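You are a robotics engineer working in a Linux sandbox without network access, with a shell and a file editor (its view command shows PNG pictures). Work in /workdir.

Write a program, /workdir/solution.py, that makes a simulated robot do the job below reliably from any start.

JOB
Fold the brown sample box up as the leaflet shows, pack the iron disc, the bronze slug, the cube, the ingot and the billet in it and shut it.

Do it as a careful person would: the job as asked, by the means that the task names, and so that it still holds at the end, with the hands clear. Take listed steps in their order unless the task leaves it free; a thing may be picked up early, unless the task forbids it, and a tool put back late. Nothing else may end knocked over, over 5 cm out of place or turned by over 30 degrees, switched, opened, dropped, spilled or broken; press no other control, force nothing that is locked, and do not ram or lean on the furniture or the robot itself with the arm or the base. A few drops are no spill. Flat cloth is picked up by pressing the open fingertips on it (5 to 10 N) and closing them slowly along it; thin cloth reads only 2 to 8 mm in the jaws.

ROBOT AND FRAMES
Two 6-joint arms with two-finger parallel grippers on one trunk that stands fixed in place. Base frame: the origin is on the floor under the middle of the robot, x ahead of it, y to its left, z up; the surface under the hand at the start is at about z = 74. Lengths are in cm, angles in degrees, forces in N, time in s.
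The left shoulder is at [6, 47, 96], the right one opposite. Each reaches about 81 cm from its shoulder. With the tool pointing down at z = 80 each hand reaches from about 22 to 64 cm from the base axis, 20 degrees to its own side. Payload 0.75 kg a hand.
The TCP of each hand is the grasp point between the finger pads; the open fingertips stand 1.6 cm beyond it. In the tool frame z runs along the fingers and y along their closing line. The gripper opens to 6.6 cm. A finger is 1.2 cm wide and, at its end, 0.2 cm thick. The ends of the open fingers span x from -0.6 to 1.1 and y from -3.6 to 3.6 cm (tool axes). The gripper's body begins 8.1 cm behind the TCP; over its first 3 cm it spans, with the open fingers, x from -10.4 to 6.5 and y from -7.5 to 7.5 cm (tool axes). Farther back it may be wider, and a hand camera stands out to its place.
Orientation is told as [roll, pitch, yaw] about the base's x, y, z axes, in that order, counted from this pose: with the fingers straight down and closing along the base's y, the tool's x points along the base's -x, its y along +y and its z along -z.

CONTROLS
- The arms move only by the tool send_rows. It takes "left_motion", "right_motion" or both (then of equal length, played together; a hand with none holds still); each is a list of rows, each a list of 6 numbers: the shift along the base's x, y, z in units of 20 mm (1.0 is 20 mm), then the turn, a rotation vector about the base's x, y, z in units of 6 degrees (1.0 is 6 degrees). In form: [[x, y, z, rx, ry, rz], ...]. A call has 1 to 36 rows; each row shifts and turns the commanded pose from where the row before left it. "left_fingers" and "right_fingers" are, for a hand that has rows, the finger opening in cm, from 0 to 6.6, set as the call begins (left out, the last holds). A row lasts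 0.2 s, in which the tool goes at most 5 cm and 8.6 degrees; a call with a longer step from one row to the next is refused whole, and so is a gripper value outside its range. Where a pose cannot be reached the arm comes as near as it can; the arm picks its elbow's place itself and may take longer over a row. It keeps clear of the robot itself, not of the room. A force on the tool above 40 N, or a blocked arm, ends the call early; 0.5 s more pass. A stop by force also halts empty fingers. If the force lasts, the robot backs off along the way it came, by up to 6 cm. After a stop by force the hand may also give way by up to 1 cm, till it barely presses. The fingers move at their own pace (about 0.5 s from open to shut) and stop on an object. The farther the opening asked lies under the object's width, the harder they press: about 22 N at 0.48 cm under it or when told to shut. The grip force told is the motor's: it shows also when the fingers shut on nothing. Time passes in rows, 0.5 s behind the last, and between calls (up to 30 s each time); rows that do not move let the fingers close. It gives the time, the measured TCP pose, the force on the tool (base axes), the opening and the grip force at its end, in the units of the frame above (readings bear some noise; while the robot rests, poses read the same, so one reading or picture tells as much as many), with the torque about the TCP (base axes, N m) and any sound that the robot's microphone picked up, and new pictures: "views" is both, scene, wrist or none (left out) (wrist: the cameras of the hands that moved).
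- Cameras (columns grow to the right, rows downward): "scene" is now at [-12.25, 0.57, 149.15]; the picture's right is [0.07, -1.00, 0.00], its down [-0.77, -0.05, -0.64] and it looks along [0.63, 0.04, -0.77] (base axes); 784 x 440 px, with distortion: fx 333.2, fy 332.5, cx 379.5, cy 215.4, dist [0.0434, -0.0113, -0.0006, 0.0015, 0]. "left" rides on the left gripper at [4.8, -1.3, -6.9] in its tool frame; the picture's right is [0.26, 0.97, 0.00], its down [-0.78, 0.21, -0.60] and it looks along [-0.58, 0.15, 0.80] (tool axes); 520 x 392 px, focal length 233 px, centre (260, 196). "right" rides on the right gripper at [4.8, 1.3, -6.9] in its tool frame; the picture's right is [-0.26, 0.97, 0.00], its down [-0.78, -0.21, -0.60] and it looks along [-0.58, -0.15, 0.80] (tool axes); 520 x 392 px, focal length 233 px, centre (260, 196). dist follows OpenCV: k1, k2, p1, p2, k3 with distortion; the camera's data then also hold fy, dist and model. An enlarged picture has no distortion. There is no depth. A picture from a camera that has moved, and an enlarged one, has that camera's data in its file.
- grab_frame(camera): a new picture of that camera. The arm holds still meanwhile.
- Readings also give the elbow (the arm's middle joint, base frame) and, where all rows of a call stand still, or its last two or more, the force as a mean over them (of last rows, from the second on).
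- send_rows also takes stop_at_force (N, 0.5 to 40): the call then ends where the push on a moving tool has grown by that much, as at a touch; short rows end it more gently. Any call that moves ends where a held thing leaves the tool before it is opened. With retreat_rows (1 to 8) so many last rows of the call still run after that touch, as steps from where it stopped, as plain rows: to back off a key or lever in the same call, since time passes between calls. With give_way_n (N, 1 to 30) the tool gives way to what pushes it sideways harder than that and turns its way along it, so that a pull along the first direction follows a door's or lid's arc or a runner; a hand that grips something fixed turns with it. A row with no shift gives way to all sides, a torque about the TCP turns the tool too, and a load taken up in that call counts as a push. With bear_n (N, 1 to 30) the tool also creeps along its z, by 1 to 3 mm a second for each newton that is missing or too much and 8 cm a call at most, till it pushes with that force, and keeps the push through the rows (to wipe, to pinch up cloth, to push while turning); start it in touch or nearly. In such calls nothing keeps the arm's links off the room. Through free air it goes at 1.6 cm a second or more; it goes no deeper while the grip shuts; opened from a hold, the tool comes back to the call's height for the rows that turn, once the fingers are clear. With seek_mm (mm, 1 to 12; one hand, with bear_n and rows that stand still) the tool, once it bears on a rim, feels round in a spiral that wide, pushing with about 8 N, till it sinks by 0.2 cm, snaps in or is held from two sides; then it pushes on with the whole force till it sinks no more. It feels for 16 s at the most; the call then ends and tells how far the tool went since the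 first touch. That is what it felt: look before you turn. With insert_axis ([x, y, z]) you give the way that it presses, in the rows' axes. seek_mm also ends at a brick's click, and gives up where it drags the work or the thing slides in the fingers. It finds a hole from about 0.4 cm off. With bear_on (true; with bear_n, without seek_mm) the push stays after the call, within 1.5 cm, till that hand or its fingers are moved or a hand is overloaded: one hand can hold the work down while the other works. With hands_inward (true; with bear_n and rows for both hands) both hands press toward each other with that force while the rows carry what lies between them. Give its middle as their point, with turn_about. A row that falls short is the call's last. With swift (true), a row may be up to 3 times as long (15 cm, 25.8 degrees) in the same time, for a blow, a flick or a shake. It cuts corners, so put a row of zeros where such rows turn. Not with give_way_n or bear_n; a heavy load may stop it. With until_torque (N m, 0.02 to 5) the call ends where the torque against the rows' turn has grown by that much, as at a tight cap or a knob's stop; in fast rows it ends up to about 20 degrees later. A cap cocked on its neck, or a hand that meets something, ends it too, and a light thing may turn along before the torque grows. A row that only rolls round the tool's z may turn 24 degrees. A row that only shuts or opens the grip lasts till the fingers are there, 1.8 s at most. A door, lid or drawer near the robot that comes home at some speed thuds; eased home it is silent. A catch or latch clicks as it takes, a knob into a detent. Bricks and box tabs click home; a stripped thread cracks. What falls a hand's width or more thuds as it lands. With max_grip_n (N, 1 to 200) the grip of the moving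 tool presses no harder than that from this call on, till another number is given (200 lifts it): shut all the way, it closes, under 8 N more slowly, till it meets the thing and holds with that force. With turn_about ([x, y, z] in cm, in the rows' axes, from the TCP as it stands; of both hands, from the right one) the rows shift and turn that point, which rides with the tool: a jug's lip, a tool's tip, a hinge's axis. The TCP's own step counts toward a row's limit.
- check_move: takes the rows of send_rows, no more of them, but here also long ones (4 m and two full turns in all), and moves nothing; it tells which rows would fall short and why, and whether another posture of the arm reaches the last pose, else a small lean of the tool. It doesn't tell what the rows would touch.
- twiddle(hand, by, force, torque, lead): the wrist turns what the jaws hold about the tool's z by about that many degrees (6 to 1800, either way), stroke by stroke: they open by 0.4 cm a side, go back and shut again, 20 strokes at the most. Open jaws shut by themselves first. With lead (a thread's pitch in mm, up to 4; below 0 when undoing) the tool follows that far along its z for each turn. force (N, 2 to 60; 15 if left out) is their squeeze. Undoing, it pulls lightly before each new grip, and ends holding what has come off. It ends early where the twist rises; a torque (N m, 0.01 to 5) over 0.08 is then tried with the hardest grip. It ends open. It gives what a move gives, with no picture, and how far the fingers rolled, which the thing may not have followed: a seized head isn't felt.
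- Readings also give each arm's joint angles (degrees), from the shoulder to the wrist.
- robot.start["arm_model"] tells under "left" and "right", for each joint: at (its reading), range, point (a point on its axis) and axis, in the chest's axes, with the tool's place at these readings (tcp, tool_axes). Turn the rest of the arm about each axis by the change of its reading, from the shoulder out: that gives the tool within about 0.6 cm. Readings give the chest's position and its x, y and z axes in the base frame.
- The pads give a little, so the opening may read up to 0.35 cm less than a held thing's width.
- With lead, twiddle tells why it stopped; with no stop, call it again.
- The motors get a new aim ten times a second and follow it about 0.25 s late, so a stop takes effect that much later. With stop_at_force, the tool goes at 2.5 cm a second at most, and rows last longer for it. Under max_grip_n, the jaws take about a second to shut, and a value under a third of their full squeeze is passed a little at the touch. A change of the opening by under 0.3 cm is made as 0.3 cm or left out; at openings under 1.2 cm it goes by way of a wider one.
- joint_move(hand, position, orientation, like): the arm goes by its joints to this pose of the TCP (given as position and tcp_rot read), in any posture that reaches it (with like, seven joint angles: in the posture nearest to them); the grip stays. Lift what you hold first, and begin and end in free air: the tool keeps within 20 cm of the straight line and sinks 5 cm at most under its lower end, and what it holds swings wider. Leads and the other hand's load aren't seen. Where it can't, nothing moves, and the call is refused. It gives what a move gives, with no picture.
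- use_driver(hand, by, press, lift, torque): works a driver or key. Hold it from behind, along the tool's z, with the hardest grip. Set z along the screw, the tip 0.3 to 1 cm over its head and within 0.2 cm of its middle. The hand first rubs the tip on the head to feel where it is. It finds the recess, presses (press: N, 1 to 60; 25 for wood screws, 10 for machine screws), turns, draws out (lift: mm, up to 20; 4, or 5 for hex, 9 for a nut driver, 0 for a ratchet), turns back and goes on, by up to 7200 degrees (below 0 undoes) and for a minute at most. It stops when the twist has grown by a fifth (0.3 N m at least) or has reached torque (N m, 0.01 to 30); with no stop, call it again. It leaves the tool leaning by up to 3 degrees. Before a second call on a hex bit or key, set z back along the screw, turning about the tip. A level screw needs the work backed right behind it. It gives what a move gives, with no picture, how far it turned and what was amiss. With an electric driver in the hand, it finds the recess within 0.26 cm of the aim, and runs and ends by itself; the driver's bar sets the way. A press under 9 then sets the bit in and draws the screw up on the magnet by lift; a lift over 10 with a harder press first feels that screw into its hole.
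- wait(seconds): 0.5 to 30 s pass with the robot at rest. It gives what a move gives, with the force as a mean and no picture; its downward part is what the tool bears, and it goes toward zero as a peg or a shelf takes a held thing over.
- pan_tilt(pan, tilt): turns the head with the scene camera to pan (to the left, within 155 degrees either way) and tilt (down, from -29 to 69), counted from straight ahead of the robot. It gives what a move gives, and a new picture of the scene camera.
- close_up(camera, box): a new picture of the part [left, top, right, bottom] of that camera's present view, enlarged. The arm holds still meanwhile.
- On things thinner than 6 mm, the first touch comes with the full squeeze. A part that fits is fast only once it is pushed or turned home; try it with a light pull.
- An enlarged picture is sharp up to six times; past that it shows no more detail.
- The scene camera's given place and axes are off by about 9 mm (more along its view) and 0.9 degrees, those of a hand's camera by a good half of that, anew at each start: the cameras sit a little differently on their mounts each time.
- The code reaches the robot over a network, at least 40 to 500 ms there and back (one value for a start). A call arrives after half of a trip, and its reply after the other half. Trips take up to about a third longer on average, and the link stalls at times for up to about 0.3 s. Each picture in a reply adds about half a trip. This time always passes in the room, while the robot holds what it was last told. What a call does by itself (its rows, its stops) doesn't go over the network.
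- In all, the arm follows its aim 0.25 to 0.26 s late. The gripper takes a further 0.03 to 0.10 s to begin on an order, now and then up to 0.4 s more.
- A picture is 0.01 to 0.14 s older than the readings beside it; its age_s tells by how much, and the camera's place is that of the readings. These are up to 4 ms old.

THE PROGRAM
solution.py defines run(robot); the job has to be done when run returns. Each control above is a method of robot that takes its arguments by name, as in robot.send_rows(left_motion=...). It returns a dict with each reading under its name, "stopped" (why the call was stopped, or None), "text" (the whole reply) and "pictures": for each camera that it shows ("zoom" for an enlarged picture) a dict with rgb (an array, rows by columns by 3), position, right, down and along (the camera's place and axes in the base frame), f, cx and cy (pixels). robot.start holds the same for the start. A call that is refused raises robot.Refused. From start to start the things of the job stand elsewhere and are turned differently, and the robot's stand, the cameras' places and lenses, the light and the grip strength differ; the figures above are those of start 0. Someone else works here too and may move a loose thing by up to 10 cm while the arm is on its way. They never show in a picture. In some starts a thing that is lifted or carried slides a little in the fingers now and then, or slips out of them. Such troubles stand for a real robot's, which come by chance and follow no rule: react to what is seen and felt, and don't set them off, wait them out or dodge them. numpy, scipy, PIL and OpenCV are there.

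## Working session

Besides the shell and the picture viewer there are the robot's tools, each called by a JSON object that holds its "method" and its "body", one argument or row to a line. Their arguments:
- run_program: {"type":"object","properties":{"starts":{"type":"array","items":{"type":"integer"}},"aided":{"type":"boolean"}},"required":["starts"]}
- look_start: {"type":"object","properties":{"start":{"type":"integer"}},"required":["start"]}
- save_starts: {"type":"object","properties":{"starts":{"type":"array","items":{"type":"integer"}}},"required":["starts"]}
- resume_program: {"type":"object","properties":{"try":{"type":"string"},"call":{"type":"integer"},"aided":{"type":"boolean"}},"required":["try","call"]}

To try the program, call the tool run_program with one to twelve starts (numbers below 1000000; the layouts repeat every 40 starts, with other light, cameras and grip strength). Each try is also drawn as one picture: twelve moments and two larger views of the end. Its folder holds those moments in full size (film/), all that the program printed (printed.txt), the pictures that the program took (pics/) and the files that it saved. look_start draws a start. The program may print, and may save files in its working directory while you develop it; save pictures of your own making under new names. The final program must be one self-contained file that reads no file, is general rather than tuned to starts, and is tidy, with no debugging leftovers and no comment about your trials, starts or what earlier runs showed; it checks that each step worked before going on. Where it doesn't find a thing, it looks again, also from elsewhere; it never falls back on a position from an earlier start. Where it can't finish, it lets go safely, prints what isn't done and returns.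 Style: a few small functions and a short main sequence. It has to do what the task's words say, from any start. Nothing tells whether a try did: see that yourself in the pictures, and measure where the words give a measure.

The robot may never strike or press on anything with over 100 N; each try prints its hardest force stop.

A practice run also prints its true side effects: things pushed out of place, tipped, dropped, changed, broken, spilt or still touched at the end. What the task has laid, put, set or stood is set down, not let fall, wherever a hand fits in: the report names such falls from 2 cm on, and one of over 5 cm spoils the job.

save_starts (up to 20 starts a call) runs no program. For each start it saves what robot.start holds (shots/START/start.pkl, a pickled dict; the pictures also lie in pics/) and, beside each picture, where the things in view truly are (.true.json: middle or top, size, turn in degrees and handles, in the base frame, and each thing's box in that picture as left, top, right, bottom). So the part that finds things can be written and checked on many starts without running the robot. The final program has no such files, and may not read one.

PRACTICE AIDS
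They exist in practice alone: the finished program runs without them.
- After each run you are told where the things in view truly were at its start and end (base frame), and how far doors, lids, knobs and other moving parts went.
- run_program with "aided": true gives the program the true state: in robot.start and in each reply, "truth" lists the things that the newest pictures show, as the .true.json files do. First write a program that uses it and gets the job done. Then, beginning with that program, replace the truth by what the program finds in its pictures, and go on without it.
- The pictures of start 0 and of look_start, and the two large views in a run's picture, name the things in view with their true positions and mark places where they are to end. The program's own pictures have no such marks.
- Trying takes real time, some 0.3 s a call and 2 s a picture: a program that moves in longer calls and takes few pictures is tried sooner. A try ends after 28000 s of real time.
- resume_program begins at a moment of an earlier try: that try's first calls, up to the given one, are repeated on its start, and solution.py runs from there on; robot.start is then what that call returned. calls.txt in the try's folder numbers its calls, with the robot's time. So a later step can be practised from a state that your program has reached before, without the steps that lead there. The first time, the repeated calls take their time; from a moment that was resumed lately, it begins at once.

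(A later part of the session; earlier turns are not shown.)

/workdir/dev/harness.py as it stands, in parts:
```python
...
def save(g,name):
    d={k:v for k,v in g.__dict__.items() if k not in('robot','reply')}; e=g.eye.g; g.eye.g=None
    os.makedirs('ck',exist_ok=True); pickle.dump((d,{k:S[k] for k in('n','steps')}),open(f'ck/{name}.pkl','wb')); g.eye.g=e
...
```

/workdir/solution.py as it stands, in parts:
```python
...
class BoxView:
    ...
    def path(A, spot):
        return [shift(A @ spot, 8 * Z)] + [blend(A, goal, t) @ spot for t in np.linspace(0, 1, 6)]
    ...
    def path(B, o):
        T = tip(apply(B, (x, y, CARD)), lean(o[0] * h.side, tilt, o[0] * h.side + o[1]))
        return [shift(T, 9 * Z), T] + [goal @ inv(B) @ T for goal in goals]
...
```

{"method": "run_program", "body": {
  "starts": [160,280,281,282,284,285,287,289,291,293,295,296]
}}

```text
start 160: the program ran to its end; ended at 973 s after 623 calls; force stops 0; side effects: none; picture: runs/115_start160/film.png
truly, at the start (base frame, cm): brown sample box middle [40.3, -19.9, 74.1], turned -179.0 degrees; iron disc middle [47.8, 10.4, 75.9], turned -101.0 degrees; brown sample box inside top [40.3, -20.1, 74.3], turned -179.0 degrees; bronze slug middle [43.4, 18.3, 75.9], turned -94.0 degrees; cube middle [39.4, 10.2, 76.0], turned -87.0 degrees; ingot middle [35.0, 18.1, 75.9], turned -80.0 degrees; billet middle [31.0, 10.0, 75.9], turned -73.0 degrees; round robin board middle [39.2, 14.2, 74.5], turned -89.0 degrees; brown sample box inner wall middle [40.1, -4.4, 74.1], turned to 0.0 degrees (shut 90.0, open 0.0); brown sample box wall top middle [40.1, -6.9, 74.1], turned to -0.0 degrees (shut 90.0, open 0.0); brown sample box right side middle [28.9, -20.1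, 74.1], turned to 0.0 degrees (shut 90.0, open 0.0); brown sample box right front ear middle [28.7, -9.4, 74.1], turned to -0.0 degrees (shut 90.0, open 0.0); brown sample box front wall middle [40.1, -9.5, 74.1], turned to -0.0 degrees (shut 90.0, open 0.0); brown sample box right back ear middle [29.0, -30.5, 74.1], turned to 0.0 degrees (shut 90.0, open 0.0); brown sample box left front ear middle [51.5, -9.1, 74.1], turned to -0.0 degrees (shut 90.0, open 0.0); brown sample box back wall middle [40.4, -30.4, 74.1], turned to -0.0 degrees (shut 90.0, open 0.0)
truly, at the end (base frame, cm): brown sample box middle [37.0, -18.1, 74.1], turned 180.0 degrees; iron disc middle [40.2, -20.7, 75.2], turned -100.0 degrees; brown sample box inside top [37.0, -18.3, 74.3], turned 180.0 degrees; bronze slug middle [33.3, -20.7, 75.2], turned -95.0 degrees; cube middle [37.0, -15.3, 75.3], turned -180.0 degrees; billet middle [32.6, -15.2, 75.2], turned -91.0 degrees; brown sample box right back ear middle [30.4, -25.9, 76.4], turned to 89.4 degrees (shut 90.0, open 0.0); brown sample box back wall middle [37.0, -26.4, 76.4], turned to 87.4 degrees (shut 90.0, open 0.0); brown sample box left back ear middle [43.6, -26.0, 76.4], turned to 89.4 degrees (shut 90.0, open 0.0); brown sample box right lid wing middle [28.5, -18.6, 76.6], turned to 95.0 degrees (shut 90.0, open 0.0); brown sample box lid middle [37.0, -18.8, 78.3], turned to 95.1 degrees (shut 90.0, open 0.0); brown sample box right side middle [27.9, -18.1, 76.4], turned to 89.8 degrees (shut 90.0, open 0.0); brown sample box left lid wing middle [45.5, -18.6, 76.6], turned to 96.8 degrees (shut 90.0, open 0.0); brown sample box left side middle [46.2, -18.2, 76.4], turned to 89.8 degrees (shut 90.0, open 0.0)
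truly, parts that move: brown sample box inner wall turns from 90 (shut) to 0 (open) degrees: 0 at the start, 0 to 108.7 on the way, 84.2 at the end; brown sample box wall top turns from 90 (shut) to 0 (open) degrees: -0 at the start, -0 to 97.6 on the way, 94.9 at the end; brown sample box right side turns from 90 (shut) to 0 (open) degrees: 0 at the start, 0 to 142.1 on the way, 89.8 at the end; brown sample box right front ear turns from 90 (shut) to 0 (open) degrees: -0 at the start, -16.7 to 126.6 on the way, 89.6 at the end; brown sample box front wall turns from 90 (shut) to 0 (open) degrees: -0 at the start, -0 to 89.9 on the way, 89.4 at the end; brown sample box right back ear turns from 90 (shut) to 0 (open) degrees: 0 at the start, -16.7 to 158.3 on the way, 89.4 at the end; brown sample box left front ear turns from 90 (shut) to 0 (open) degrees: -0 at the start, -11.8 to 127.9 on the way, 89.6 at the end; brown sample box back wall turns from 90 (shut) to 0 (open) degrees: -0 at the start, -1.4 to 87.4 on the way, 87.4 at the end

start 280: the program ran to its end; ended at 1167 s after 606 calls; force stops 0; side effects: none; picture: runs/115_start280/film.png
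truly, at the start (base frame, cm): brown sample box middle [40.3, -19.9, 74.1], turned -179.0 degrees; iron disc middle [47.8, 10.4, 75.9], turned -101.0 degrees; brown sample box inside top [40.3, -20.1, 74.3], turned -179.0 degrees; bronze slug middle [43.4, 18.3, 75.9], turned -94.0 degrees; cube middle [39.4, 10.2, 76.0], turned -87.0 degrees; ingot middle [35.0, 18.1, 75.9], turned -80.0 degrees; billet middle [31.0, 10.0, 75.9], turned -73.0 degrees; round robin board middle [39.2, 14.2, 74.5], turned -89.0 degrees; brown sample box right front ear middle [28.7, -9.4, 74.1], turned to -0.0 degrees (shut 90.0, open 0.0); brown sample box right side middle [28.9, -20.1, 74.1], turned to 0.0 degrees (shut 90.0, open 0.0); brown sample box front wall middle [40.1, -9.5, 74.1], turned to -0.0 degrees (shut 90.0, open 0.0); brown sample box wall top middle [40.1, -6.9, 74.1], turned to -0.0 degrees (shut 90.0, open 0.0); brown sample box inner wall middle [40.1, -4.4, 74.1], turned to 0.0 degrees (shut 90.0, open 0.0); brown sample box right back ear middle [29.0, -30.5, 74.1], turned to 0.0 degrees (shut 90.0, open 0.0); brown sample box back wall middle [40.4, -30.4, 74.1], turned to -0.0 degrees (shut 90.0, open 0.0); brown sample box left front ear middle [51.5, -9.1, 74.1], turned to -0.0 degrees (shut 90.0, open 0.0)
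truly, at the end (base frame, cm): brown sample box middle [37.2, -18.1, 74.1], turned -180.0 degrees; iron disc middle [40.3, -20.6, 75.2], turned -98.0 degrees; brown sample box inside top [37.2, -18.2, 74.3], turned -180.0 degrees; bronze slug middle [33.6, -20.8, 75.2], turned -92.0 degrees; cube middle [37.1, -15.2, 75.3], turned -179.0 degrees; brown sample box right back ear middle [30.6, -26.0, 76.4], turned to 89.4 degrees (shut 90.0, open 0.0); brown sample box back wall middle [37.2, -26.3, 76.4], turned to 87.4 degrees (shut 90.0, open 0.0); brown sample box right lid wing middle [28.7, -18.6, 76.6], turned to 96.4 degrees (shut 90.0, open 0.0); brown sample box left back ear middle [43.8, -25.9, 76.4], turned to 89.4 degrees (shut 90.0, open 0.0); brown sample box lid middle [37.2, -18.8, 78.3], turned to 95.1 degrees (shut 90.0, open 0.0); brown sample box right side middle [28.0, -18.1, 76.4], turned to 90.0 degrees (shut 90.0, open 0.0); brown sample box left lid wing middle [45.7, -18.5, 76.6], turned to 96.9 degrees (shut 90.0, open 0.0); brown sample box left side middle [46.3, -18.0, 76.4], turned to 89.8 degrees (shut 90.0, open 0.0)
truly, parts that move: brown sample box right front ear turns from 90 (shut) to 0 (open) degrees: -0 at the start, -14.2 to 126.4 on the way, 89.6 at the end; brown sample box right side turns from 90 (shut) to 0 (open) degrees: 0 at the start, 0 to 141.2 on the way, 90 at the end; brown sample box front wall turns from 90 (shut) to 0 (open) degrees: -0 at the start, -0 to 89.9 on the way, 89.4 at the end; brown sample box wall top turns from 90 (shut) to 0 (open) degrees: -0 at the start, -0 to 97.6 on the way, 94.9 at the end; brown sample box inner wall turns from 90 (shut) to 0 (open) degrees: 0 at the start, 0 to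 108.7 on the way, 84.2 at the end; brown sample box right back ear turns from 90 (shut) to 0 (open) degrees: 0 at the start, -14.2 to 158.1 on the way, 89.4 at the end; brown sample box back wall turns from 90 (shut) to 0 (open) degrees: -0 at the start, -1.5 to 87.5 on the way, 87.4 at the end; brown sample box left front ear turns from 90 (shut) to 0 (open) degrees: -0 at the start, -10.2 to 127.2 on the way, 89.6 at the end

start 281: the program ran to its end; ended at 974 s after 611 calls; force stops 0; side effects: none; picture: runs/115_start281/film.png
truly, at the start (base frame, cm): brown sample box middle [33.0, -27.9, 74.1], turned 172.0 degrees; iron disc middle [38.7, -0.1, 75.9], turned -162.0 degrees; brown sample box inside top [33.0, -28.1, 74.3], turned 172.0 degrees; bronze slug middle [43.5, 7.5, 75.9], turned -155.0 degrees; cube middle [34.5, 7.1, 76.0], turned -148.0 degrees; ingot middle [39.3, 14.8, 75.9], turned -141.0 degrees; billet middle [30.2, 14.4, 75.9], turned -134.0 degrees; brown sample box left side middle [44.3, -29.5, 74.1], turned to 0.0 degrees (shut 90.0, open 0.0); brown sample box left back ear middle [42.8, -39.8, 74.1], turned to 0.0 degrees (shut 90.0, open 0.0); round robin board middle [37.9, 9.2, 74.5], turned -150.0 degrees; sample box leaflet middle [68.9, -25.0, 87.3], turned -84.0 degrees; brown sample box left front ear middle [45.8, -19.0, 74.1], turned to -0.0 degrees (shut 90.0, open 0.0); brown sample box back wall middle [31.5, -38.3, 74.1], turned to -0.0 degrees (shut 90.0, open 0.0); brown sample box left lid wing middle [40.4, -49.8, 74.1], turned to 0.0 degrees (shut 90.0, open 0.0); brown sample box front wall middle [34.5, -17.6, 74.1], turned to -0.0 degrees (shut 90.0, open 0.0); brown sample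 box wall top middle [34.8, -15.1, 74.1], turned to -0.0 degrees (shut 90.0, open 0.0)
truly, at the end (base frame, cm): brown sample box middle [36.7, -18.0, 74.1], turned 180.0 degrees; iron disc middle [39.9, -20.4, 75.2], turned -161.0 degrees; brown sample box inside top [36.7, -18.1, 74.3], turned 180.0 degrees; bronze slug middle [33.0, -20.3, 75.2], turned -154.0 degrees; cube middle [37.0, -15.3, 75.3], turned 89.0 degrees; ingot middle [41.2, -14.9, 75.2], turned -120.0 degrees; brown sample box right back ear middle [30.1, -25.8, 76.4], turned to 89.4 degrees (shut 90.0, open 0.0); brown sample box back wall middle [36.7, -26.2, 76.4], turned to 87.4 degrees (shut 90.0, open 0.0); brown sample box left back ear middle [43.3, -25.8, 76.4], turned to 89.4 degrees (shut 90.0, open 0.0); brown sample box right lid wing middle [28.3, -18.4, 76.6], turned to 99.7 degrees (shut 90.0, open 0.0); brown sample box lid middle [36.7, -18.7, 78.3], turned to 95.1 degrees (shut 90.0, open 0.0); brown sample box right side middle [27.6, -17.9, 76.4], turned to 90.2 degrees (shut 90.0, open 0.0); brown sample box left lid wing middle [45.2, -18.5, 76.6], turned to 95.4 degrees (shut 90.0, open 0.0); brown sample box left side middle [45.9, -18.0, 76.4], turned to 89.8 degrees (shut 90.0, open 0.0)
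truly, parts that move: brown sample box left side turns from 90 (shut) to 0 (open) degrees: 0 at the start, -0.9 to 139.1 on the way, 89.8 at the end; brown sample box left back ear turns from 90 (shut) to 0 (open) degrees: 0 at the start, -9.6 to 160.5 on the way, 89.4 at the end; brown sample box left front ear turns from 90 (shut) to 0 (open) degrees: -0 at the start, -9.6 to 127.6 on the way, 89.6 at the end; brown sample box back wall turns from 90 (shut) to 0 (open) degrees: -0 at the start, -1.4 to 87.4 on the way, 87.4 at the end; brown sample box left lid wing turns from 90 (shut) to 0 (open) degrees: 0 at the start, 0 to 172 on the way, 95.4 at the end; brown sample box front wall turns from 90 (shut) to 0 (open) degrees: -0 at the start, -0 to 90.5 on the way, 89.4 at the end; brown sample box wall top turns from 90 (shut) to 0 (open) degrees: -0 at the start, -0 to 97.7 on the way, 94.8 at the end; brown sample box lid turns from 90 (shut) to 0 (open) degrees: 0 at the start, -7.9 to 95.1 on the way, 95.1 at the end

start 282: the program ran to its end; ended at 1079 s after 635 calls; force stops 0; side effects: none; picture: runs/115_start282/film.png
truly, at the start (base frame, cm): brown sample box middle [36.2, -32.8, 74.1], turned 165.0 degrees; iron disc middle [41.0, 1.9, 75.9], turned 114.0 degrees; brown sample box inside top [36.1, -33.0, 74.3], turned 165.0 degrees; bronze slug middle [49.0, -2.2, 75.9], turned 121.0 degrees; cube middle [47.8, 6.8, 76.0], turned 128.0 degrees; ingot middle [55.9, 2.7, 75.9], turned 135.0 degrees; billet middle [54.6, 11.7, 75.9], turned 142.0 degrees; brown sample box wall top middle [39.5, -20.2, 74.1], turned to -0.0 degrees (shut 90.0, open 0.0); brown sample box front wall middle [38.8, -22.7, 74.1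], turned to -0.0 degrees (shut 90.0, open 0.0); brown sample box inner wall middle [40.1, -17.7, 74.1], turned to 0.0 degrees (shut 90.0, open 0.0); brown sample box right front ear middle [27.8, -19.6, 74.1], turned to -0.0 degrees (shut 90.0, open 0.0); round robin board middle [50.2, 3.6, 74.5], turned 126.0 degrees; brown sample box left front ear middle [49.9, -25.4, 74.1], turned to -0.0 degrees (shut 90.0, open 0.0); brown sample box right side middle [25.1, -29.9, 74.1], turned to 0.0 degrees (shut 90.0, open 0.0); brown sample box left side middle [47.2, -35.7, 74.1], turned to 0.0 degrees (shut 90.0, open 0.0); brown sample box back wall middle [33.5, -42.9, 74.1], turned to -0.0 degrees (shut 90.0, open 0.0)
truly, at the end (base frame, cm): brown sample box middle [36.9, -22.1, 74.1], turned -179.0 degrees; brown sample box inside top [36.9, -22.3, 74.3], turned -179.0 degrees; brown sample box right back ear middle [30.4, -30.0, 76.4], turned to 89.4 degrees (shut 90.0, open 0.0); brown sample box back wall middle [37.0, -30.3, 76.4], turned to 87.4 degrees (shut 90.0, open 0.0); brown sample box right lid wing middle [28.4, -22.6, 76.6], turned to 94.2 degrees (shut 90.0, open 0.0); brown sample box lid middle [36.9, -22.8, 78.3], turned to 95.0 degrees (shut 90.0, open 0.0); brown sample box right side middle [27.8, -22.2, 76.4], turned to 90.5 degrees (shut 90.0, open 0.0); brown sample box left back ear middle [43.6, -29.9, 76.4], turned to 89.4 degrees (shut 90.0, open 0.0); brown sample box left lid wing middle [45.4, -22.5, 76.6], turned to 96.3 degrees (shut 90.0, open 0.0); brown sample box wall top middle [36.9, -14.2, 78.6], turned to 94.7 degrees (shut 90.0, open 0.0); brown sample box left side middle [46.1, -22.0, 76.4], turned to 89.8 degrees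 (shut 90.0, open 0.0); brown sample box right front ear middle [30.6, -14.3, 76.4], turned to 89.6 degrees (shut 90.0, open 0.0); brown sample box lid flap middle [36.9, -15.1, 76.2], turned to 84.6 degrees (shut 90.0, open 0.0); brown sample box inner wall middle [36.9, -14.6, 76.4], turned to 84.4 degrees (shut 90.0, open 0.0); brown sample box front wall middle [36.9, -13.9, 76.4], turned to 89.4 degrees (shut 90.0, open 0.0)
truly, parts that move: brown sample box wall top turns from 90 (shut) to 0 (open) degrees: -0 at the start, -0 to 97.7 on the way, 94.7 at the end; brown sample box front wall turns from 90 (shut) to 0 (open) degrees: -0 at the start, -0 to 90.5 on the way, 89.4 at the end; brown sample box inner wall turns from 90 (shut) to 0 (open) degrees: 0 at the start, 0 to 109.2 on the way, 84.4 at the end; brown sample box right front ear turns from 90 (shut) to 0 (open) degrees: -0 at the start, -14.2 to 130.4 on the way, 89.6 at the end; brown sample box left front ear turns from 90 (shut) to 0 (open) degrees: -0 at the start, -13.1 to 129.2 on the way, 89.6 at the end; brown sample box right side turns from 90 (shut) to 0 (open) degrees: 0 at the start, -0.1 to 141.2 on the way, 90.5 at the end; brown sample box left side turns from 90 (shut) to 0 (open) degrees: 0 at the start, -0.8 to 140.7 on the way, 89.8 at the end; brown sample box back wall turns from 90 (shut) to 0 (open) degrees: -0 at the start, -1.4 to 87.6 on the way, 87.4 at the end

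start 284: the program ran to its end; ended at 1089 s after 666 calls; force stops 0; side effects: none; picture: runs/115_start284/film.png
truly, at the start (base frame, cm): brown sample box middle [45.2, -17.6, 74.1], turned 174.0 degrees; iron disc middle [44.6, 26.7, 75.9], turned 35.0 degrees; brown sample box inside top [45.1, -17.7, 74.3], turned 174.0 degrees; bronze slug middle [42.1, 18.0, 75.9], turned 42.0 degrees; cube middle [50.7, 20.9, 76.0], turned 49.0 degrees; ingot middle [48.2, 12.2, 75.9], turned 56.0 degrees; billet middle [56.8, 15.2, 75.9], turned 63.0 degrees; round robin board middle [48.0, 18.0, 74.5], turned 47.0 degrees; brown sample box right front ear middle [34.9, -5.8, 74.1], turned to -0.0 degrees (shut 90.0, open 0.0); brown sample box inner wall middle [46.8, -2.1, 74.1], turned to 0.0 degrees (shut 90.0, open 0.0); brown sample box right side middle [33.8, -16.4, 74.1], turned to 0.0 degrees (shut 90.0, open 0.0); brown sample box wall top middle [46.5, -4.6, 74.1], turned to -0.0 degrees (shut 90.0, open 0.0); brown sample box front wall middle [46.2, -7.2, 74.1], turned to -0.0 degrees (shut 90.0, open 0.0); brown sample box right back ear middle [32.8, -26.7, 74.1], turned to 0.0 degrees (shut 90.0, open 0.0); brown sample box left front ear middle [57.6, -8.1, 74.1], turned to -0.0 degrees (shut 90.0, open 0.0); brown sample box back wall middle [44.1, -27.9, 74.1], turned to -0.0 degrees (shut 90.0, open 0.0)
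truly, at the end (base frame, cm): brown sample box middle [37.0, -18.3, 74.1], turned -179.0 degrees; brown sample box inside top [37.0, -18.4, 74.3], turned -179.0 degrees; bronze slug middle [33.4, -20.4, 75.2], turned 46.0 degrees; cube middle [37.1, -15.8, 75.3], turned -89.0 degrees; ingot middle [41.6, -15.0, 75.2], turned 91.0 degrees; brown sample box right back ear middle [30.5, -26.2, 76.4], turned to 89.4 degrees (shut 90.0, open 0.0); brown sample box back wall middle [37.1, -26.5, 76.4], turned to 87.4 degrees (shut 90.0, open 0.0); brown sample box right lid wing middle [28.6, -18.8, 76.6], turned to 98.3 degrees (shut 90.0, open 0.0); brown sample box left back ear middle [43.7, -26.0, 76.4], turned to 89.4 degrees (shut 90.0, open 0.0); brown sample box lid middle [37.0, -19.0, 78.3], turned to 94.9 degrees (shut 90.0, open 0.0); brown sample box right side middle [27.9, -18.3, 76.4], turned to 90.8 degrees (shut 90.0, open 0.0); brown sample box left lid wing middle [45.6, -18.7, 76.6], turned to 95.1 degrees (shut 90.0, open 0.0); brown sample box left side middle [46.2, -18.2, 76.4], turned to 89.7 degrees (shut 90.0, open 0.0)
truly, parts that move: brown sample box right front ear turns from 90 (shut) to 0 (open) degrees: -0 at the start, -12.5 to 126.7 on the way, 89.6 at the end; brown sample box inner wall turns from 90 (shut) to 0 (open) degrees: 0 at the start, 0 to 109.3 on the way, 84.4 at the end; brown sample box right side turns from 90 (shut) to 0 (open) degrees: 0 at the start, 0 to 140.4 on the way, 90.8 at the end; brown sample box wall top turns from 90 (shut) to 0 (open) degrees: -0 at the start, -0 to 97.7 on the way, 94.7 at the end; brown sample box front wall turns from 90 (shut) to 0 (open) degrees: -0 at the start, -0 to 90 on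 the way, 89.4 at the end; brown sample box right back ear turns from 90 (shut) to 0 (open) degrees: 0 at the start, -12.5 to 157.6 on the way, 89.4 at the end; brown sample box left front ear turns from 90 (shut) to 0 (open) degrees: -0 at the start, -10.8 to 127.3 on the way, 89.6 at the end; brown sample box back wall turns from 90 (shut) to 0 (open) degrees: -0 at the start, -1.5 to 87.7 on the way, 87.4 at the end
crease the right side: the ear is not between the fingers
fold the right wing: stopped in row 16 (right hand): the held thing left the tool; the commanded pose is now the measured one

start 285: the program ran to its end; ended at 1129 s after 643 calls; force stops 0; side effects: none; picture: runs/115_start285/film.png
truly, at the start (base frame, cm): brown sample box middle [41.2, -35.2, 74.1], turned -153.0 degrees; iron disc middle [36.9, -1.8, 75.9], turned 132.0 degrees; brown sample box inside top [41.3, -35.3, 74.3], turned -153.0 degrees; bronze slug middle [45.8, -3.1, 75.9], turned 139.0 degrees; cube middle [41.8, 5.0, 76.0], turned 146.0 degrees; ingot middle [50.7, 3.7, 75.9], turned 153.0 degrees; billet middle [46.7, 11.8, 75.9], turned 160.0 degrees; brown sample box wall top middle [35.3, -23.6, 74.1], turned to -0.0 degrees (shut 90.0, open 0.0); brown sample box front wall middle [36.5, -25.9, 74.1], turned to -0.0 degrees (shut 90.0, open 0.0); brown sample box inner wall middle [34.2, -21.3, 74.1], turned to 0.0 degrees (shut 90.0, open 0.0); brown sample box left front ear middle [46.6, -20.5, 74.1], turned to -0.0 degrees (shut 90.0, open 0.0); brown sample box right front ear middle [26.2, -30.8, 74.1], turned to -0.0 degrees (shut 90.0, open 0.0); brown sample box left side middle [51.4, -30.0, 74.1], turned to 0.0 degrees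 (shut 90.0, open 0.0); brown sample box right side middle [31.0, -40.3, 74.1], turned to 0.0 degrees (shut 90.0, open 0.0); brown sample box back wall middle [45.9, -44.5, 74.1], turned to -0.0 degrees (shut 90.0, open 0.0); brown sample box left back ear middle [56.1, -39.3, 74.1], turned to 0.0 degrees (shut 90.0, open 0.0)
truly, at the end (base frame, cm): brown sample box middle [38.1, -24.0, 74.1], turned -179.0 degrees; brown sample box inside top [38.1, -24.2, 74.3], turned -179.0 degrees; bronze slug middle [34.4, -26.5, 75.2], turned 140.0 degrees; cube middle [38.1, -21.3, 75.3], turned 1.0 degrees; ingot middle [42.6, -21.0, 75.2], turned -87.0 degrees; brown sample box right back ear middle [31.7, -32.0, 76.4], turned to 89.4 degrees (shut 90.0, open 0.0); brown sample box back wall middle [38.3, -32.2, 76.4], turned to 87.4 degrees (shut 90.0, open 0.0); brown sample box right lid wing middle [29.6, -24.7, 76.6], turned to 96.6 degrees (shut 90.0, open 0.0); brown sample box lid middle [38.1, -24.7, 78.3], turned to 95.0 degrees (shut 90.0, open 0.0); brown sample box right side middle [28.9, -24.2, 76.4], turned to 89.7 degrees (shut 90.0, open 0.0); brown sample box left back ear middle [44.9, -31.7, 76.4], turned to 89.4 degrees (shut 90.0, open 0.0); brown sample box wall top middle [37.9, -16.1, 78.6], turned to 94.7 degrees (shut 90.0, open 0.0); brown sample box left lid wing middle [46.6, -24.3, 76.6], turned to 96.2 degrees (shut 90.0, open 0.0); brown sample box right front ear middle [31.6, -16.3, 76.4], turned to 89.6 degrees (shut 90.0, open 0.0); brown sample box left side middle [47.2, -23.8, 76.4], turned to 89.7 degrees (shut 90.0, open 0.0); brown sample box lid flap middle [37.9, -17.0, 76.2], turned to 84.6 degrees (shut 90.0, open 0.0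)
truly, parts that move: brown sample box wall top turns from 90 (shut) to 0 (open) degrees: -0 at the start, -0 to 97.6 on the way, 94.7 at the end; brown sample box front wall turns from 90 (shut) to 0 (open) degrees: -0 at the start, -0 to 90.2 on the way, 89.4 at the end; brown sample box inner wall turns from 90 (shut) to 0 (open) degrees: 0 at the start, 0 to 109.6 on the way, 84.4 at the end; brown sample box left front ear turns from 90 (shut) to 0 (open) degrees: -0 at the start, -11.3 to 129.8 on the way, 89.6 at the end; brown sample box right front ear turns from 90 (shut) to 0 (open) degrees: -0 at the start, -7.7 to 130.1 on the way, 89.6 at the end; brown sample box left side turns from 90 (shut) to 0 (open) degrees: 0 at the start, -0.8 to 139.9 on the way, 89.7 at the end; brown sample box right side turns from 90 (shut) to 0 (open) degrees: 0 at the start, 0 to 138.2 on the way, 89.7 at the end; brown sample box back wall turns from 90 (shut) to 0 (open) degrees: -0 at the start, -1.5 to 87.4 on the way, 87.4 at the end

start 287: the program ran to its end; ended at 1040 s after 631 calls; force stops 0; side effects: none; picture: runs/115_start287/film.png
truly, at the start (base frame, cm): brown sample box middle [40.4, -17.1, 74.1], turned 157.0 degrees; iron disc middle [53.1, 3.4, 75.9], turned -139.0 degrees; brown sample box inside top [40.4, -17.3, 74.3], turned 157.0 degrees; bronze slug middle [54.5, 12.4, 75.9], turned -132.0 degrees; cube middle [46.4, 8.5, 76.0], turned -125.0 degrees; ingot middle [47.8, 17.4, 75.9], turned -118.0 degrees; billet middle [39.7, 13.5, 75.9], turned -111.0 degrees; brown sample box right side middle [30.0, -12.6, 74.1], turned to 0.0 degrees (shut 90.0, open 0.0); brown sample box right front ear middle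 [34.2, -2.8, 74.1], turned to -0.0 degrees (shut 90.0, open 0.0); brown sample box front wall middle [44.6, -7.6, 74.1], turned to -0.0 degrees (shut 90.0, open 0.0); brown sample box right back ear middle [25.9, -22.1, 74.1], turned to 0.0 degrees (shut 90.0, open 0.0); brown sample box wall top middle [45.6, -5.2, 74.1], turned to -0.0 degrees (shut 90.0, open 0.0); brown sample box inner wall middle [46.6, -2.8, 74.1], turned to 0.0 degrees (shut 90.0, open 0.0); brown sample box back wall middle [36.3, -26.7, 74.1], turned to -0.0 degrees (shut 90.0, open 0.0); brown sample box left side middle [50.9, -21.7, 74.1], turned to 0.0 degrees (shut 90.0, open 0.0); round robin board middle [48.7, 11.7, 74.5], turned -127.0 degrees
truly, at the end (base frame, cm): brown sample box middle [36.2, -18.2, 74.1], turned -180.0 degrees; iron disc middle [39.3, -20.6, 75.2], turned -138.0 degrees; brown sample box inside top [36.2, -18.3, 74.3], turned -180.0 degrees; cube middle [36.1, -15.5, 75.3], turned 91.0 degrees; billet middle [31.9, -15.1, 75.2], turned -119.0 degrees; brown sample box right back ear middle [29.6, -26.0, 76.4], turned to 89.4 degrees (shut 90.0, open 0.0); brown sample box back wall middle [36.2, -26.4, 76.4], turned to 87.3 degrees (shut 90.0, open 0.0); brown sample box left back ear middle [42.9, -26.0, 76.4], turned to 89.4 degrees (shut 90.0, open 0.0); brown sample box right lid wing middle [27.9, -18.6, 76.7], turned to 101.3 degrees (shut 90.0, open 0.0); brown sample box lid middle [36.2, -18.9, 78.4], turned to 94.2 degrees (shut 90.0, open 0.0); brown sample box right side middle [27.1, -18.2, 76.4], turned to 90.3 degrees (shut 90.0, open 0.0); brown sample box left lid wing middle [44.7, -18.6, 76.7], turned to 96.1 degrees (shut 90.0, open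 0.0); brown sample box left side middle [45.4, -18.2, 76.4], turned to 89.8 degrees (shut 90.0, open 0.0); brown sample box wall top middle [36.2, -10.3, 78.6], turned to 94.9 degrees (shut 90.0, open 0.0)
truly, parts that move: brown sample box right side turns from 90 (shut) to 0 (open) degrees: 0 at the start, 0 to 140.8 on the way, 90.3 at the end; brown sample box right front ear turns from 90 (shut) to 0 (open) degrees: -0 at the start, -13.2 to 128.4 on the way, 89.6 at the end; brown sample box front wall turns from 90 (shut) to 0 (open) degrees: -0 at the start, -0 to 90.1 on the way, 89.4 at the end; brown sample box right back ear turns from 90 (shut) to 0 (open) degrees: 0 at the start, -13.2 to 159.1 on the way, 89.4 at the end; brown sample box wall top turns from 90 (shut) to 0 (open) degrees: -0 at the start, -0 to 97.5 on the way, 94.9 at the end; brown sample box inner wall turns from 90 (shut) to 0 (open) degrees: 0 at the start, 0 to 109.7 on the way, 84.2 at the end; brown sample box back wall turns from 90 (shut) to 0 (open) degrees: -0 at the start, -1.5 to 87.3 on the way, 87.3 at the end; brown sample box left side turns from 90 (shut) to 0 (open) degrees: 0 at the start, -0.8 to 138.9 on the way, 89.8 at the end
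crease the right side: the ear is not between the fingers

start 289: the program ran to its end; ended at 931 s after 604 calls; force stops 0; side effects: none; picture: runs/115_start289/film.png
truly, at the start (base frame, cm): brown sample box middle [50.8, -23.4, 74.1], turned -172.0 degrees; iron disc middle [47.7, 22.7, 75.9], turned 28.0 degrees; brown sample box inside top [50.9, -23.5, 74.3], turned -172.0 degrees; bronze slug middle [44.3, 14.3, 75.9], turned 35.0 degrees; cube middle [53.1, 16.2, 76.0], turned 42.0 degrees; ingot middle [49.7, 7.9, 75.9], turned 49.0 degrees; billet middle [58.5, 9.8, 75.9], turned 56.0 degrees; brown sample box right front ear middle [38.1, -14.3, 74.1], turned to -0.0 degrees (shut 90.0, open 0.0); brown sample box inner wall middle [48.8, -8.0, 74.1], turned to 0.0 degrees (shut 90.0, open 0.0); brown sample box wall top middle [49.1, -10.5, 74.1], turned to -0.0 degrees (shut 90.0, open 0.0); brown sample box right side middle [39.5, -24.9, 74.1], turned to 0.0 degrees (shut 90.0, open 0.0); brown sample box front wall middle [49.4, -13.0, 74.1], turned to -0.0 degrees (shut 90.0, open 0.0); round robin board middle [50.1, 13.6, 74.5], turned 40.0 degrees; brown sample box right back ear middle [40.9, -35.2, 74.1], turned to 0.0 degrees (shut 90.0, open 0.0); brown sample box left front ear middle [60.7, -11.3, 74.1], turned to -0.0 degrees (shut 90.0, open 0.0); brown sample box back wall middle [52.2, -33.7, 74.1], turned to -0.0 degrees (shut 90.0, open 0.0)
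truly, at the end (base frame, cm): brown sample box middle [37.7, -18.0, 74.1], turned -179.0 degrees; iron disc middle [41.0, -20.0, 75.2], turned 28.0 degrees; brown sample box inside top [37.7, -18.2, 74.3], turned -179.0 degrees; bronze slug middle [34.1, -20.3, 75.2], turned 35.0 degrees; cube middle [37.8, -15.1, 75.3], turned -89.0 degrees; ingot middle [42.4, -15.4, 75.2], turned -89.0 degrees; billet middle [33.3, -15.8, 75.2], turned -89.0 degrees; brown sample box right back ear middle [31.2, -26.0, 76.4], turned to 89.4 degrees (shut 90.0, open 0.0); brown sample box back wall middle [37.8, -26.3, 76.4], turned to 87.4 degrees (shut 90.0, open 0.0); brown sample box right lid wing middle [29.3, -18.7, 76.6], turned to 100.3 degrees (shut 90.0, open 0.0); brown sample box lid middle [37.7, -18.7, 78.4], turned to 94.8 degrees (shut 90.0, open 0.0); brown sample box right side middle [28.5, -18.2, 76.4], turned to 90.1 degrees (shut 90.0, open 0.0); brown sample box left back ear middle [44.4, -25.7, 76.4], turned to 89.4 degrees (shut 90.0, open 0.0); brown sample box left lid wing middle [46.2, -18.3, 76.6], turned to 96.3 degrees (shut 90.0, open 0.0); brown sample box left side middle [46.8, -17.8, 76.4], turned to 89.8 degrees (shut 90.0, open 0.0)
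truly, parts that move: brown sample box right front ear turns from 90 (shut) to 0 (open) degrees: -0 at the start, -14.1 to 128.4 on the way, 89.6 at the end; brown sample box inner wall turns from 90 (shut) to 0 (open) degrees: 0 at the start, 0 to 108.8 on the way, 84.3 at the end; brown sample box wall top turns from 90 (shut) to 0 (open) degrees: -0 at the start, -0 to 97.7 on the way, 94.8 at the end; brown sample box right side turns from 90 (shut) to 0 (open) degrees: 0 at the start, -0.1 to 141.2 on the way, 90.1 at the end; brown sample box front wall turns from 90 (shut) to 0 (open) degrees: -0 at the start, -0 to 90 on the way, 89.4 at the end; brown sample box right back ear turns from 90 (shut) to 0 (open) degrees: 0 at the start, -14.1 to 156.4 on the way, 89.4 at the end; brown sample box left front ear turns from 90 (shut) to 0 (open) degrees: -0 at the start, -11 to 127.6 on the way, 89.6 at the end; brown sample box back wall turns from 90 (shut) to 0 (open) degrees: -0 at the start, -1.5 to 87.7 on the way, 87.4 at the end

start 291: the program ran to its end; ended at 995 s after 673 calls; force stops 0; side effects: none; picture: runs/115_start291/film.png
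truly, at the start (base frame, cm): brown sample box middle [42.5, -23.0, 74.1], turned -173.0 degrees; iron disc middle [54.2, 19.8, 75.9], turned 3.0 degrees; brown sample box inside top [42.5, -23.2, 74.3], turned -173.0 degrees; bronze slug middle [47.5, 13.7, 75.9], turned 10.0 degrees; cube middle [56.3, 11.7, 76.0], turned 17.0 degrees; ingot middle [49.7, 5.6, 75.9], turned 24.0 degrees; billet middle [58.5, 3.6, 75.9], turned 31.0 degrees; brown sample box right side middle [31.1, -24.4, 74.1], turned to 0.0 degrees (shut 90.0, open 0.0); brown sample box front wall middle [41.2, -12.7, 74.1], turned to -0.0 degrees (shut 90.0, open 0.0); brown sample box wall top middle [40.9, -10.1, 74.1], turned to -0.0 degrees (shut 90.0, open 0.0); brown sample box right front ear middle [29.9, -13.8, 74.1], turned to -0.0 degrees (shut 90.0, open 0.0); brown sample box back wall middle [43.7, -33.4, 74.1], turned to -0.0 degrees (shut 90.0, open 0.0); brown sample box inner wall middle [40.6, -7.6, 74.1], turned to 0.0 degrees (shut 90.0, open 0.0); brown sample box right back ear middle [32.4, -34.7, 74.1], turned to 0.0 degrees (shut 90.0, open 0.0); brown sample box left side middle [53.8, -21.7, 74.1], turned to 0.0 degrees (shut 90.0, open 0.0); brown sample box left front ear middle [52.5, -11.1, 74.1], turned to -0.0 degrees (shut 90.0, open 0.0)
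truly, at the end (base frame, cm): brown sample box middle [36.3, -18.0, 74.1], turned -180.0 degrees; brown sample box inside top [36.3, -18.2, 74.3], turned -180.0 degrees; ingot middle [40.9, -15.3, 75.2], turned -89.0 degrees; brown sample box right back ear middle [29.8, -25.9, 76.4], turned to 89.4 degrees (shut 90.0, open 0.0); brown sample box back wall middle [36.4, -26.3, 76.4], turned to 87.4 degrees (shut 90.0, open 0.0); brown sample box left back ear middle [43.0, -25.8, 76.4], turned to 89.4 degrees (shut 90.0, open 0.0); brown sample box right lid wing middle [27.7, -18.5, 76.6], turned to 93.4 degrees (shut 90.0, open 0.0); brown sample box lid middle [36.3, -18.7, 78.3], turned to 95.1 degrees (shut 90.0, open 0.0); brown sample box right side middle [27.2, -18.1, 76.4], turned to 90.1 degrees (shut 90.0, open 0.0); brown sample box left lid wing middle [44.9, -18.4, 76.6], turned to 93.0 degrees (shut 90.0, open 0.0); brown sample box left side middle [45.5, -17.9, 76.4], turned to 89.8 degrees (shut 90.0, open 0.0); brown sample box wall top middle [36.3, -10.2, 78.6], turned to 94.7 degrees (shut 90.0, open 0.0)
truly, parts that move: brown sample box right side turns from 90 (shut) to 0 (open) degrees: 0 at the start, 0 to 142.3 on the way, 90.1 at the end; brown sample box front wall turns from 90 (shut) to 0 (open) degrees: -0 at the start, -0 to 90.5 on the way, 89.4 at the end; brown sample box wall top turns from 90 (shut) to 0 (open) degrees: -0 at the start, -0 to 97.8 on the way, 94.7 at the end; brown sample box right front ear turns from 90 (shut) to 0 (open) degrees: -0 at the start, -17.3 to 127.7 on the way, 89.6 at the end; brown sample box back wall turns from 90 (shut) to 0 (open) degrees: -0 at the start, -1.5 to 87.6 on the way,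 87.4 at the end; brown sample box inner wall turns from 90 (shut) to 0 (open) degrees: 0 at the start, 0 to 109.2 on the way, 84.4 at the end; brown sample box right back ear turns from 90 (shut) to 0 (open) degrees: 0 at the start, -17.2 to 156.2 on the way, 89.4 at the end; brown sample box left side turns from 90 (shut) to 0 (open) degrees: 0 at the start, -0.6 to 138.8 on the way, 89.8 at the end
crease the right side: the ear is not between the fingers
crease the right side: the ear is not between the fingers

start 293: the program ran to its end; ended at 998 s after 619 calls; force stops 0; side effects: none; picture: runs/115_start293/film.png
truly, at the start (base frame, cm): brown sample box middle [35.9, -29.3, 74.1], turned 154.0 degrees; iron disc middle [46.8, -6.4, 75.9], turned -160.0 degrees; brown sample box inside top [35.8, -29.5, 74.3], turned 154.0 degrees; bronze slug middle [51.4, 1.4, 75.9], turned -153.0 degrees; cube middle [42.4, 0.7, 76.0], turned -146.0 degrees; ingot middle [46.9, 8.5, 75.9], turned -139.0 degrees; billet middle [37.9, 7.8, 75.9], turned -132.0 degrees; brown sample box left side middle [46.2, -34.3, 74.1], turned to 0.0 degrees (shut 90.0, open 0.0); brown sample box left front ear middle [50.8, -24.6, 74.1], turned to -0.0 degrees (shut 90.0, open 0.0); brown sample box left back ear middle [41.7, -43.6, 74.1], turned to 0.0 degrees (shut 90.0, open 0.0); round robin board middle [45.7, 2.9, 74.5], turned -148.0 degrees; brown sample box front wall middle [40.4, -19.9, 74.1], turned to -0.0 degrees (shut 90.0, open 0.0); brown sample box wall top middle [41.5, -17.6, 74.1], turned to -0.0 degrees (shut 90.0, open 0.0); brown sample box back wall middle [31.4, -38.7, 74.1], turned to -0.0 degrees (shut 90.0, open 0.0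); brown sample box inner wall middle [42.6, -15.3, 74.1], turned to 0.0 degrees (shut 90.0, open 0.0); sample box leaflet middle [73.9, -38.9, 87.3], turned -97.0 degrees
truly, at the end (base frame, cm): brown sample box middle [36.7, -23.6, 74.1], turned -180.0 degrees; iron disc middle [39.7, -26.0, 75.2], turned -159.0 degrees; brown sample box inside top [36.7, -23.7, 74.3], turned -180.0 degrees; bronze slug middle [32.8, -25.7, 75.2], turned -152.0 degrees; cube middle [36.4, -20.7, 75.3], turned 91.0 degrees; ingot middle [41.2, -21.4, 75.2], turned 92.0 degrees; brown sample box right back ear middle [30.1, -31.5, 76.4], turned to 89.4 degrees (shut 90.0, open 0.0); brown sample box back wall middle [36.8, -31.8, 76.4], turned to 87.4 degrees (shut 90.0, open 0.0); brown sample box right lid wing middle [28.2, -24.1, 76.6], turned to 94.7 degrees (shut 90.0, open 0.0); brown sample box lid middle [36.7, -24.3, 78.3], turned to 95.1 degrees (shut 90.0, open 0.0); brown sample box right side middle [27.6, -23.6, 76.4], turned to 89.8 degrees (shut 90.0, open 0.0); brown sample box left back ear middle [43.4, -31.4, 76.4], turned to 89.4 degrees (shut 90.0, open 0.0); brown sample box left lid wing middle [45.3, -24.0, 76.6], turned to 95.3 degrees (shut 90.0, open 0.0); brown sample box wall top middle [36.7, -15.7, 78.6], turned to 94.7 degrees (shut 90.0, open 0.0); brown sample box right front ear middle [30.4, -15.8, 76.4], turned to 89.6 degrees (shut 90.0, open 0.0); brown sample box left side middle [45.9, -23.5, 76.4], turned to 89.8 degrees (shut 90.0, open 0.0)
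truly, parts that move: brown sample box left side turns from 90 (shut) to 0 (open) degrees: 0 at the start, -0.7 to 141.7 on the way, 89.8 at the end; brown sample box left front ear turns from 90 (shut) to 0 (open) degrees: -0 at the start, -15.2 to 129.9 on the way, 89.6 at the end; brown sample box left back ear turns from 90 (shut) to 0 (open) degrees: 0 at the start, -15.2 to 159.2 on the way, 89.4 at the end; brown sample box front wall turns from 90 (shut) to 0 (open) degrees: -0 at the start, -0 to 90.1 on the way, 89.4 at the end; brown sample box wall top turns from 90 (shut) to 0 (open) degrees: -0 at the start, -0 to 97.6 on the way, 94.7 at the end; brown sample box back wall turns from 90 (shut) to 0 (open) degrees: -0 at the start, -1.4 to 87.4 on the way, 87.4 at the end; brown sample box inner wall turns from 90 (shut) to 0 (open) degrees: 0 at the start, 0 to 108.5 on the way, 84.4 at the end; brown sample box right side turns from 90 (shut) to 0 (open) degrees: 0 at the start, 0 to 141.1 on the way, 89.8 at the end

start 295: the program ran to its end; ended at 1110 s after 616 calls; force stops 0; side effects: none; picture: runs/115_start295/film.png
truly, at the start (base frame, cm): brown sample box middle [53.7, -26.9, 74.1], turned 159.0 degrees; iron disc middle [47.1, 12.7, 75.9], turned -5.0 degrees; brown sample box inside top [53.6, -27.1, 74.3], turned 159.0 degrees; bronze slug middle [39.7, 7.5, 75.9], turned 2.0 degrees; cube middle [48.1, 4.3, 76.0], turned 9.0 degrees; ingot middle [40.7, -0.8, 75.9], turned 16.0 degrees; billet middle [49.2, -4.0, 75.9], turned 23.0 degrees; round robin board middle [44.2, 3.7, 74.5], turned 7.0 degrees; brown sample box right side middle [43.1, -22.8, 74.1], turned to 0.0 degrees (shut 90.0,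 open 0.0); brown sample box right back ear middle [39.3, -32.4, 74.1], turned to 0.0 degrees (shut 90.0, open 0.0); brown sample box right front ear middle [47.0, -12.8, 74.1], turned to -0.0 degrees (shut 90.0, open 0.0); brown sample box back wall middle [49.9, -36.6, 74.1], turned to -0.0 degrees (shut 90.0, open 0.0); brown sample box front wall middle [57.5, -17.2, 74.1], turned to -0.0 degrees (shut 90.0, open 0.0); brown sample box right lid wing middle [36.5, -42.4, 74.1], turned to 0.0 degrees (shut 90.0, open 0.0); brown sample box wall top middle [58.4, -14.8, 74.1], turned to -0.0 degrees (shut 90.0, open 0.0); brown sample box inner wall middle [59.3, -12.4, 74.1], turned to -0.0 degrees (shut 90.0, open 0.0)
truly, at the end (base frame, cm): brown sample box middle [37.6, -21.3, 74.1], turned 180.0 degrees; iron disc middle [41.2, -23.5, 75.2], turned -6.0 degrees; brown sample box inside top [37.6, -21.5, 74.3], turned 180.0 degrees; bronze slug middle [34.0, -23.2, 75.2], turned 2.0 degrees; cube middle [37.9, -18.2, 75.3], turned -88.0 degrees; ingot middle [42.3, -18.3, 75.2], turned -89.0 degrees; billet middle [33.3, -18.6, 75.2], turned -91.0 degrees; brown sample box right back ear middle [31.0, -29.1, 76.4], turned to 89.4 degrees (shut 90.0, open 0.0); brown sample box back wall middle [37.6, -29.6, 76.4], turned to 87.4 degrees (shut 90.0, open 0.0); brown sample box right lid wing middle [29.2, -21.8, 76.6], turned to 98.9 degrees (shut 90.0, open 0.0); brown sample box lid middle [37.6, -22.0, 78.3], turned to 95.1 degrees (shut 90.0, open 0.0); brown sample box right side middle [28.5, -21.3, 76.4], turned to 90.3 degrees (shut 90.0, open 0.0); brown sample box left back ear middle [44.2, -29.2, 76.4], turned to 89.4 degrees (shut 90.0, open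 0.0); brown sample box left lid wing middle [46.1, -21.8, 76.6], turned to 96.3 degrees (shut 90.0, open 0.0); brown sample box wall top middle [37.7, -13.5, 78.6], turned to 94.5 degrees (shut 90.0, open 0.0); brown sample box left side middle [46.8, -21.4, 76.4], turned to 89.7 degrees (shut 90.0, open 0.0)
truly, parts that move: brown sample box right side turns from 90 (shut) to 0 (open) degrees: 0 at the start, 0 to 138.1 on the way, 90.3 at the end; brown sample box right back ear turns from 90 (shut) to 0 (open) degrees: 0 at the start, -7.5 to 159.4 on the way, 89.4 at the end; brown sample box right front ear turns from 90 (shut) to 0 (open) degrees: -0 at the start, -7.5 to 127.7 on the way, 89.6 at the end; brown sample box back wall turns from 90 (shut) to 0 (open) degrees: -0 at the start, -1.4 to 87.4 on the way, 87.4 at the end; brown sample box front wall turns from 90 (shut) to 0 (open) degrees: -0 at the start, -0 to 90 on the way, 89.4 at the end; brown sample box right lid wing turns from 90 (shut) to 0 (open) degrees: 0 at the start, 0 to 166.6 on the way, 98.9 at the end; brown sample box wall top turns from 90 (shut) to 0 (open) degrees: -0 at the start, -0 to 97.5 on the way, 94.5 at the end; brown sample box inner wall turns from 90 (shut) to 0 (open) degrees: -0 at the start, -0 to 109.8 on the way, 84.6 at the end

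start 296: the program ran to its end; ended at 935 s after 624 calls; force stops 0; side effects: none; picture: runs/115_start296/film.png
truly, at the start (base frame, cm): brown sample box middle [40.4, -30.1, 74.1], turned 172.0 degrees; iron disc middle [43.1, -1.9, 75.9], turned 144.0 degrees; brown sample box inside top [40.3, -30.3, 74.3], turned 172.0 degrees; bronze slug middle [52.2, -1.3, 75.9], turned 151.0 degrees; cube middle [46.6, 5.8, 76.0], turned 158.0 degrees; ingot middle [55.6, 6.4, 75.9], turned 165.0 degrees; billet middle [50.0, 13.5, 75.9], turned 172.0 degrees; brown sample box front wall middle [41.9, -19.8, 74.1], turned to -0.0 degrees (shut 90.0, open 0.0); brown sample box wall top middle [42.3, -17.2, 74.1], turned to -0.0 degrees (shut 90.0, open 0.0); brown sample box right front ear middle [30.6, -17.9, 74.1], turned to -0.0 degrees (shut 90.0, open 0.0); brown sample box inner wall middle [42.6, -14.7, 74.1], turned to 0.0 degrees (shut 90.0, open 0.0); brown sample box right side middle [29.1, -28.4, 74.1], turned to 0.0 degrees (shut 90.0, open 0.0); brown sample box left front ear middle [53.2, -21.2, 74.1], turned to -0.0 degrees (shut 90.0, open 0.0); round robin board middle [50.3, 4.3, 74.5], turned 156.0 degrees; brown sample box left side middle [51.7, -31.7, 74.1], turned to 0.0 degrees (shut 90.0, open 0.0); brown sample box back wall middle [38.9, -40.4, 74.1], turned to -0.0 degrees (shut 90.0, open 0.0)
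truly, at the end (base frame, cm): brown sample box middle [37.2, -22.0, 74.1], turned 180.0 degrees; iron disc middle [40.6, -24.5, 75.2], turned 144.0 degrees; brown sample box inside top [37.2, -22.2, 74.3], turned 180.0 degrees; cube middle [37.2, -18.9, 75.3], turned 179.0 degrees; brown sample box right back ear middle [30.6, -29.8, 76.4], turned to 89.4 degrees (shut 90.0, open 0.0); brown sample box back wall middle [37.2, -30.3, 76.4], turned to 87.4 degrees (shut 90.0, open 0.0); brown sample box right lid wing middle [28.7, -22.4, 76.6], turned to 95.5 degrees (shut 90.0, open 0.0); brown sample box lid middle [37.2, -22.7, 78.3], turned to 95.1 degrees (shut 90.0, open 0.0); brown sample box right side middle [28.1, -21.9, 76.4], turned to 90.4 degrees (shut 90.0, open 0.0); brown sample box left back ear middle [43.8, -29.9, 76.4], turned to 89.4 degrees (shut 90.0, open 0.0); brown sample box left lid wing middle [45.8, -22.6, 76.6], turned to 94.7 degrees (shut 90.0, open 0.0); brown sample box wall top middle [37.3, -14.1, 78.6], turned to 94.9 degrees (shut 90.0, open 0.0); brown sample box left side middle [46.4, -22.1, 76.4], turned to 89.8 degrees (shut 90.0, open 0.0); brown sample box right front ear middle [31.0, -14.1, 76.4], turned to 89.6 degrees (shut 90.0, open 0.0); brown sample box lid flap middle [37.3, -15.0, 76.2], turned to 84.5 degrees (shut 90.0, open 0.0); brown sample box inner wall middle [37.3, -14.5, 76.4], turned to 84.2 degrees (shut 90.0, open 0.0)
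truly, parts that move: brown sample box front wall turns from 90 (shut) to 0 (open) degrees: -0 at the start, -0 to 89.9 on the way, 89.4 at the end; brown sample box wall top turns from 90 (shut) to 0 (open) degrees: -0 at the start, -0 to 97.7 on the way, 94.9 at the end; brown sample box right front ear turns from 90 (shut) to 0 (open) degrees: -0 at the start, -16.7 to 126.7 on the way, 89.6 at the end; brown sample box inner wall turns from 90 (shut) to 0 (open) degrees: 0 at the start, 0 to 108.6 on the way, 84.2 at the end; brown sample box right side turns from 90 (shut) to 0 (open) degrees: 0 at the start, 0 to 142.1 on the way, 90.4 at the end; brown sample box left front ear turns from 90 (shut) to 0 (open) degrees: -0 at the start, -10.1 to 128.5 on the way, 89.6 at the end; brown sample box left side turns from 90 (shut) to 0 (open) degrees: 0 at the start, -0.9 to 139.3 on the way, 89.8 at the end; brown sample box back wall turns from 90 (shut) to 0 (open) degrees: -0 at the start, -1.4 to 87.4 on the way, 87.4 at the end
```

```bash
cd /workdir; cmp solution.py runs/115_start296/solution.py && echo same; for d in runs/115_start*; do echo "$d: $(cat $d/printed.txt | cut -c1-90 | tr '\n' '|')"; done; python3 - <<'E'
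import glob,os
from PIL import Image, ImageDraw
runs=sorted(glob.glob('/workdir/runs/115_start*'))
def sheet(ims,out,cols=3,w=480):
    h=int(w*ims[0][1].height/ims[0][1].width)
    W=Image.new('RGB',(w*cols,h*((len(ims)+cols-1)//cols)))
    for k,(n,i) in enumerate(ims):
        i=i.resize((w,h),Image.LANCZOS); ImageDraw.Draw(i).text((4,4),n,fill=(255,255,0)); W.paste(i,((k%cols)*w,(k//cols)*h))
    W.save(out)
packed=[];end=[]
for r in runs:
    z=sorted(glob.glob(r+'/pics/*_zoom.png'),key=lambda f:int(os.path.basename(f).split('_')[0]))
    n=r[-3:]
    packed.append((n,Image.open(z[-16 if n in('282','285','293','295','296') else -13]).convert('RGB')))
    i=Image.open(glob.glob(r+'/film/11_*')[0]).convert('RGB'); w,h=i.size
    end.append((n,i.crop((int(.2*w),int(.18*h),int(.85*w),int(.68*h)))))
sheet(packed,'/tmp/packed115.png'); sheet(end,'/tmp/end115.png')
E
```

```text
same
runs/115_start160: 
runs/115_start280: 
runs/115_start281: 
runs/115_start282: 
runs/115_start284: crease the right side: the ear is not between the fingers|fold the right wing: stopped in row 16 (right hand): the held thing left the tool; the com|
runs/115_start285: 
runs/115_start287: crease the right side: the ear is not between the fingers|
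runs/115_start289: 
runs/115_start291: crease the right side: the ear is not between the fingers|crease the right side: the ear is not between the fingers|
runs/115_start293: 
runs/115_start295: 
runs/115_start296: 
```

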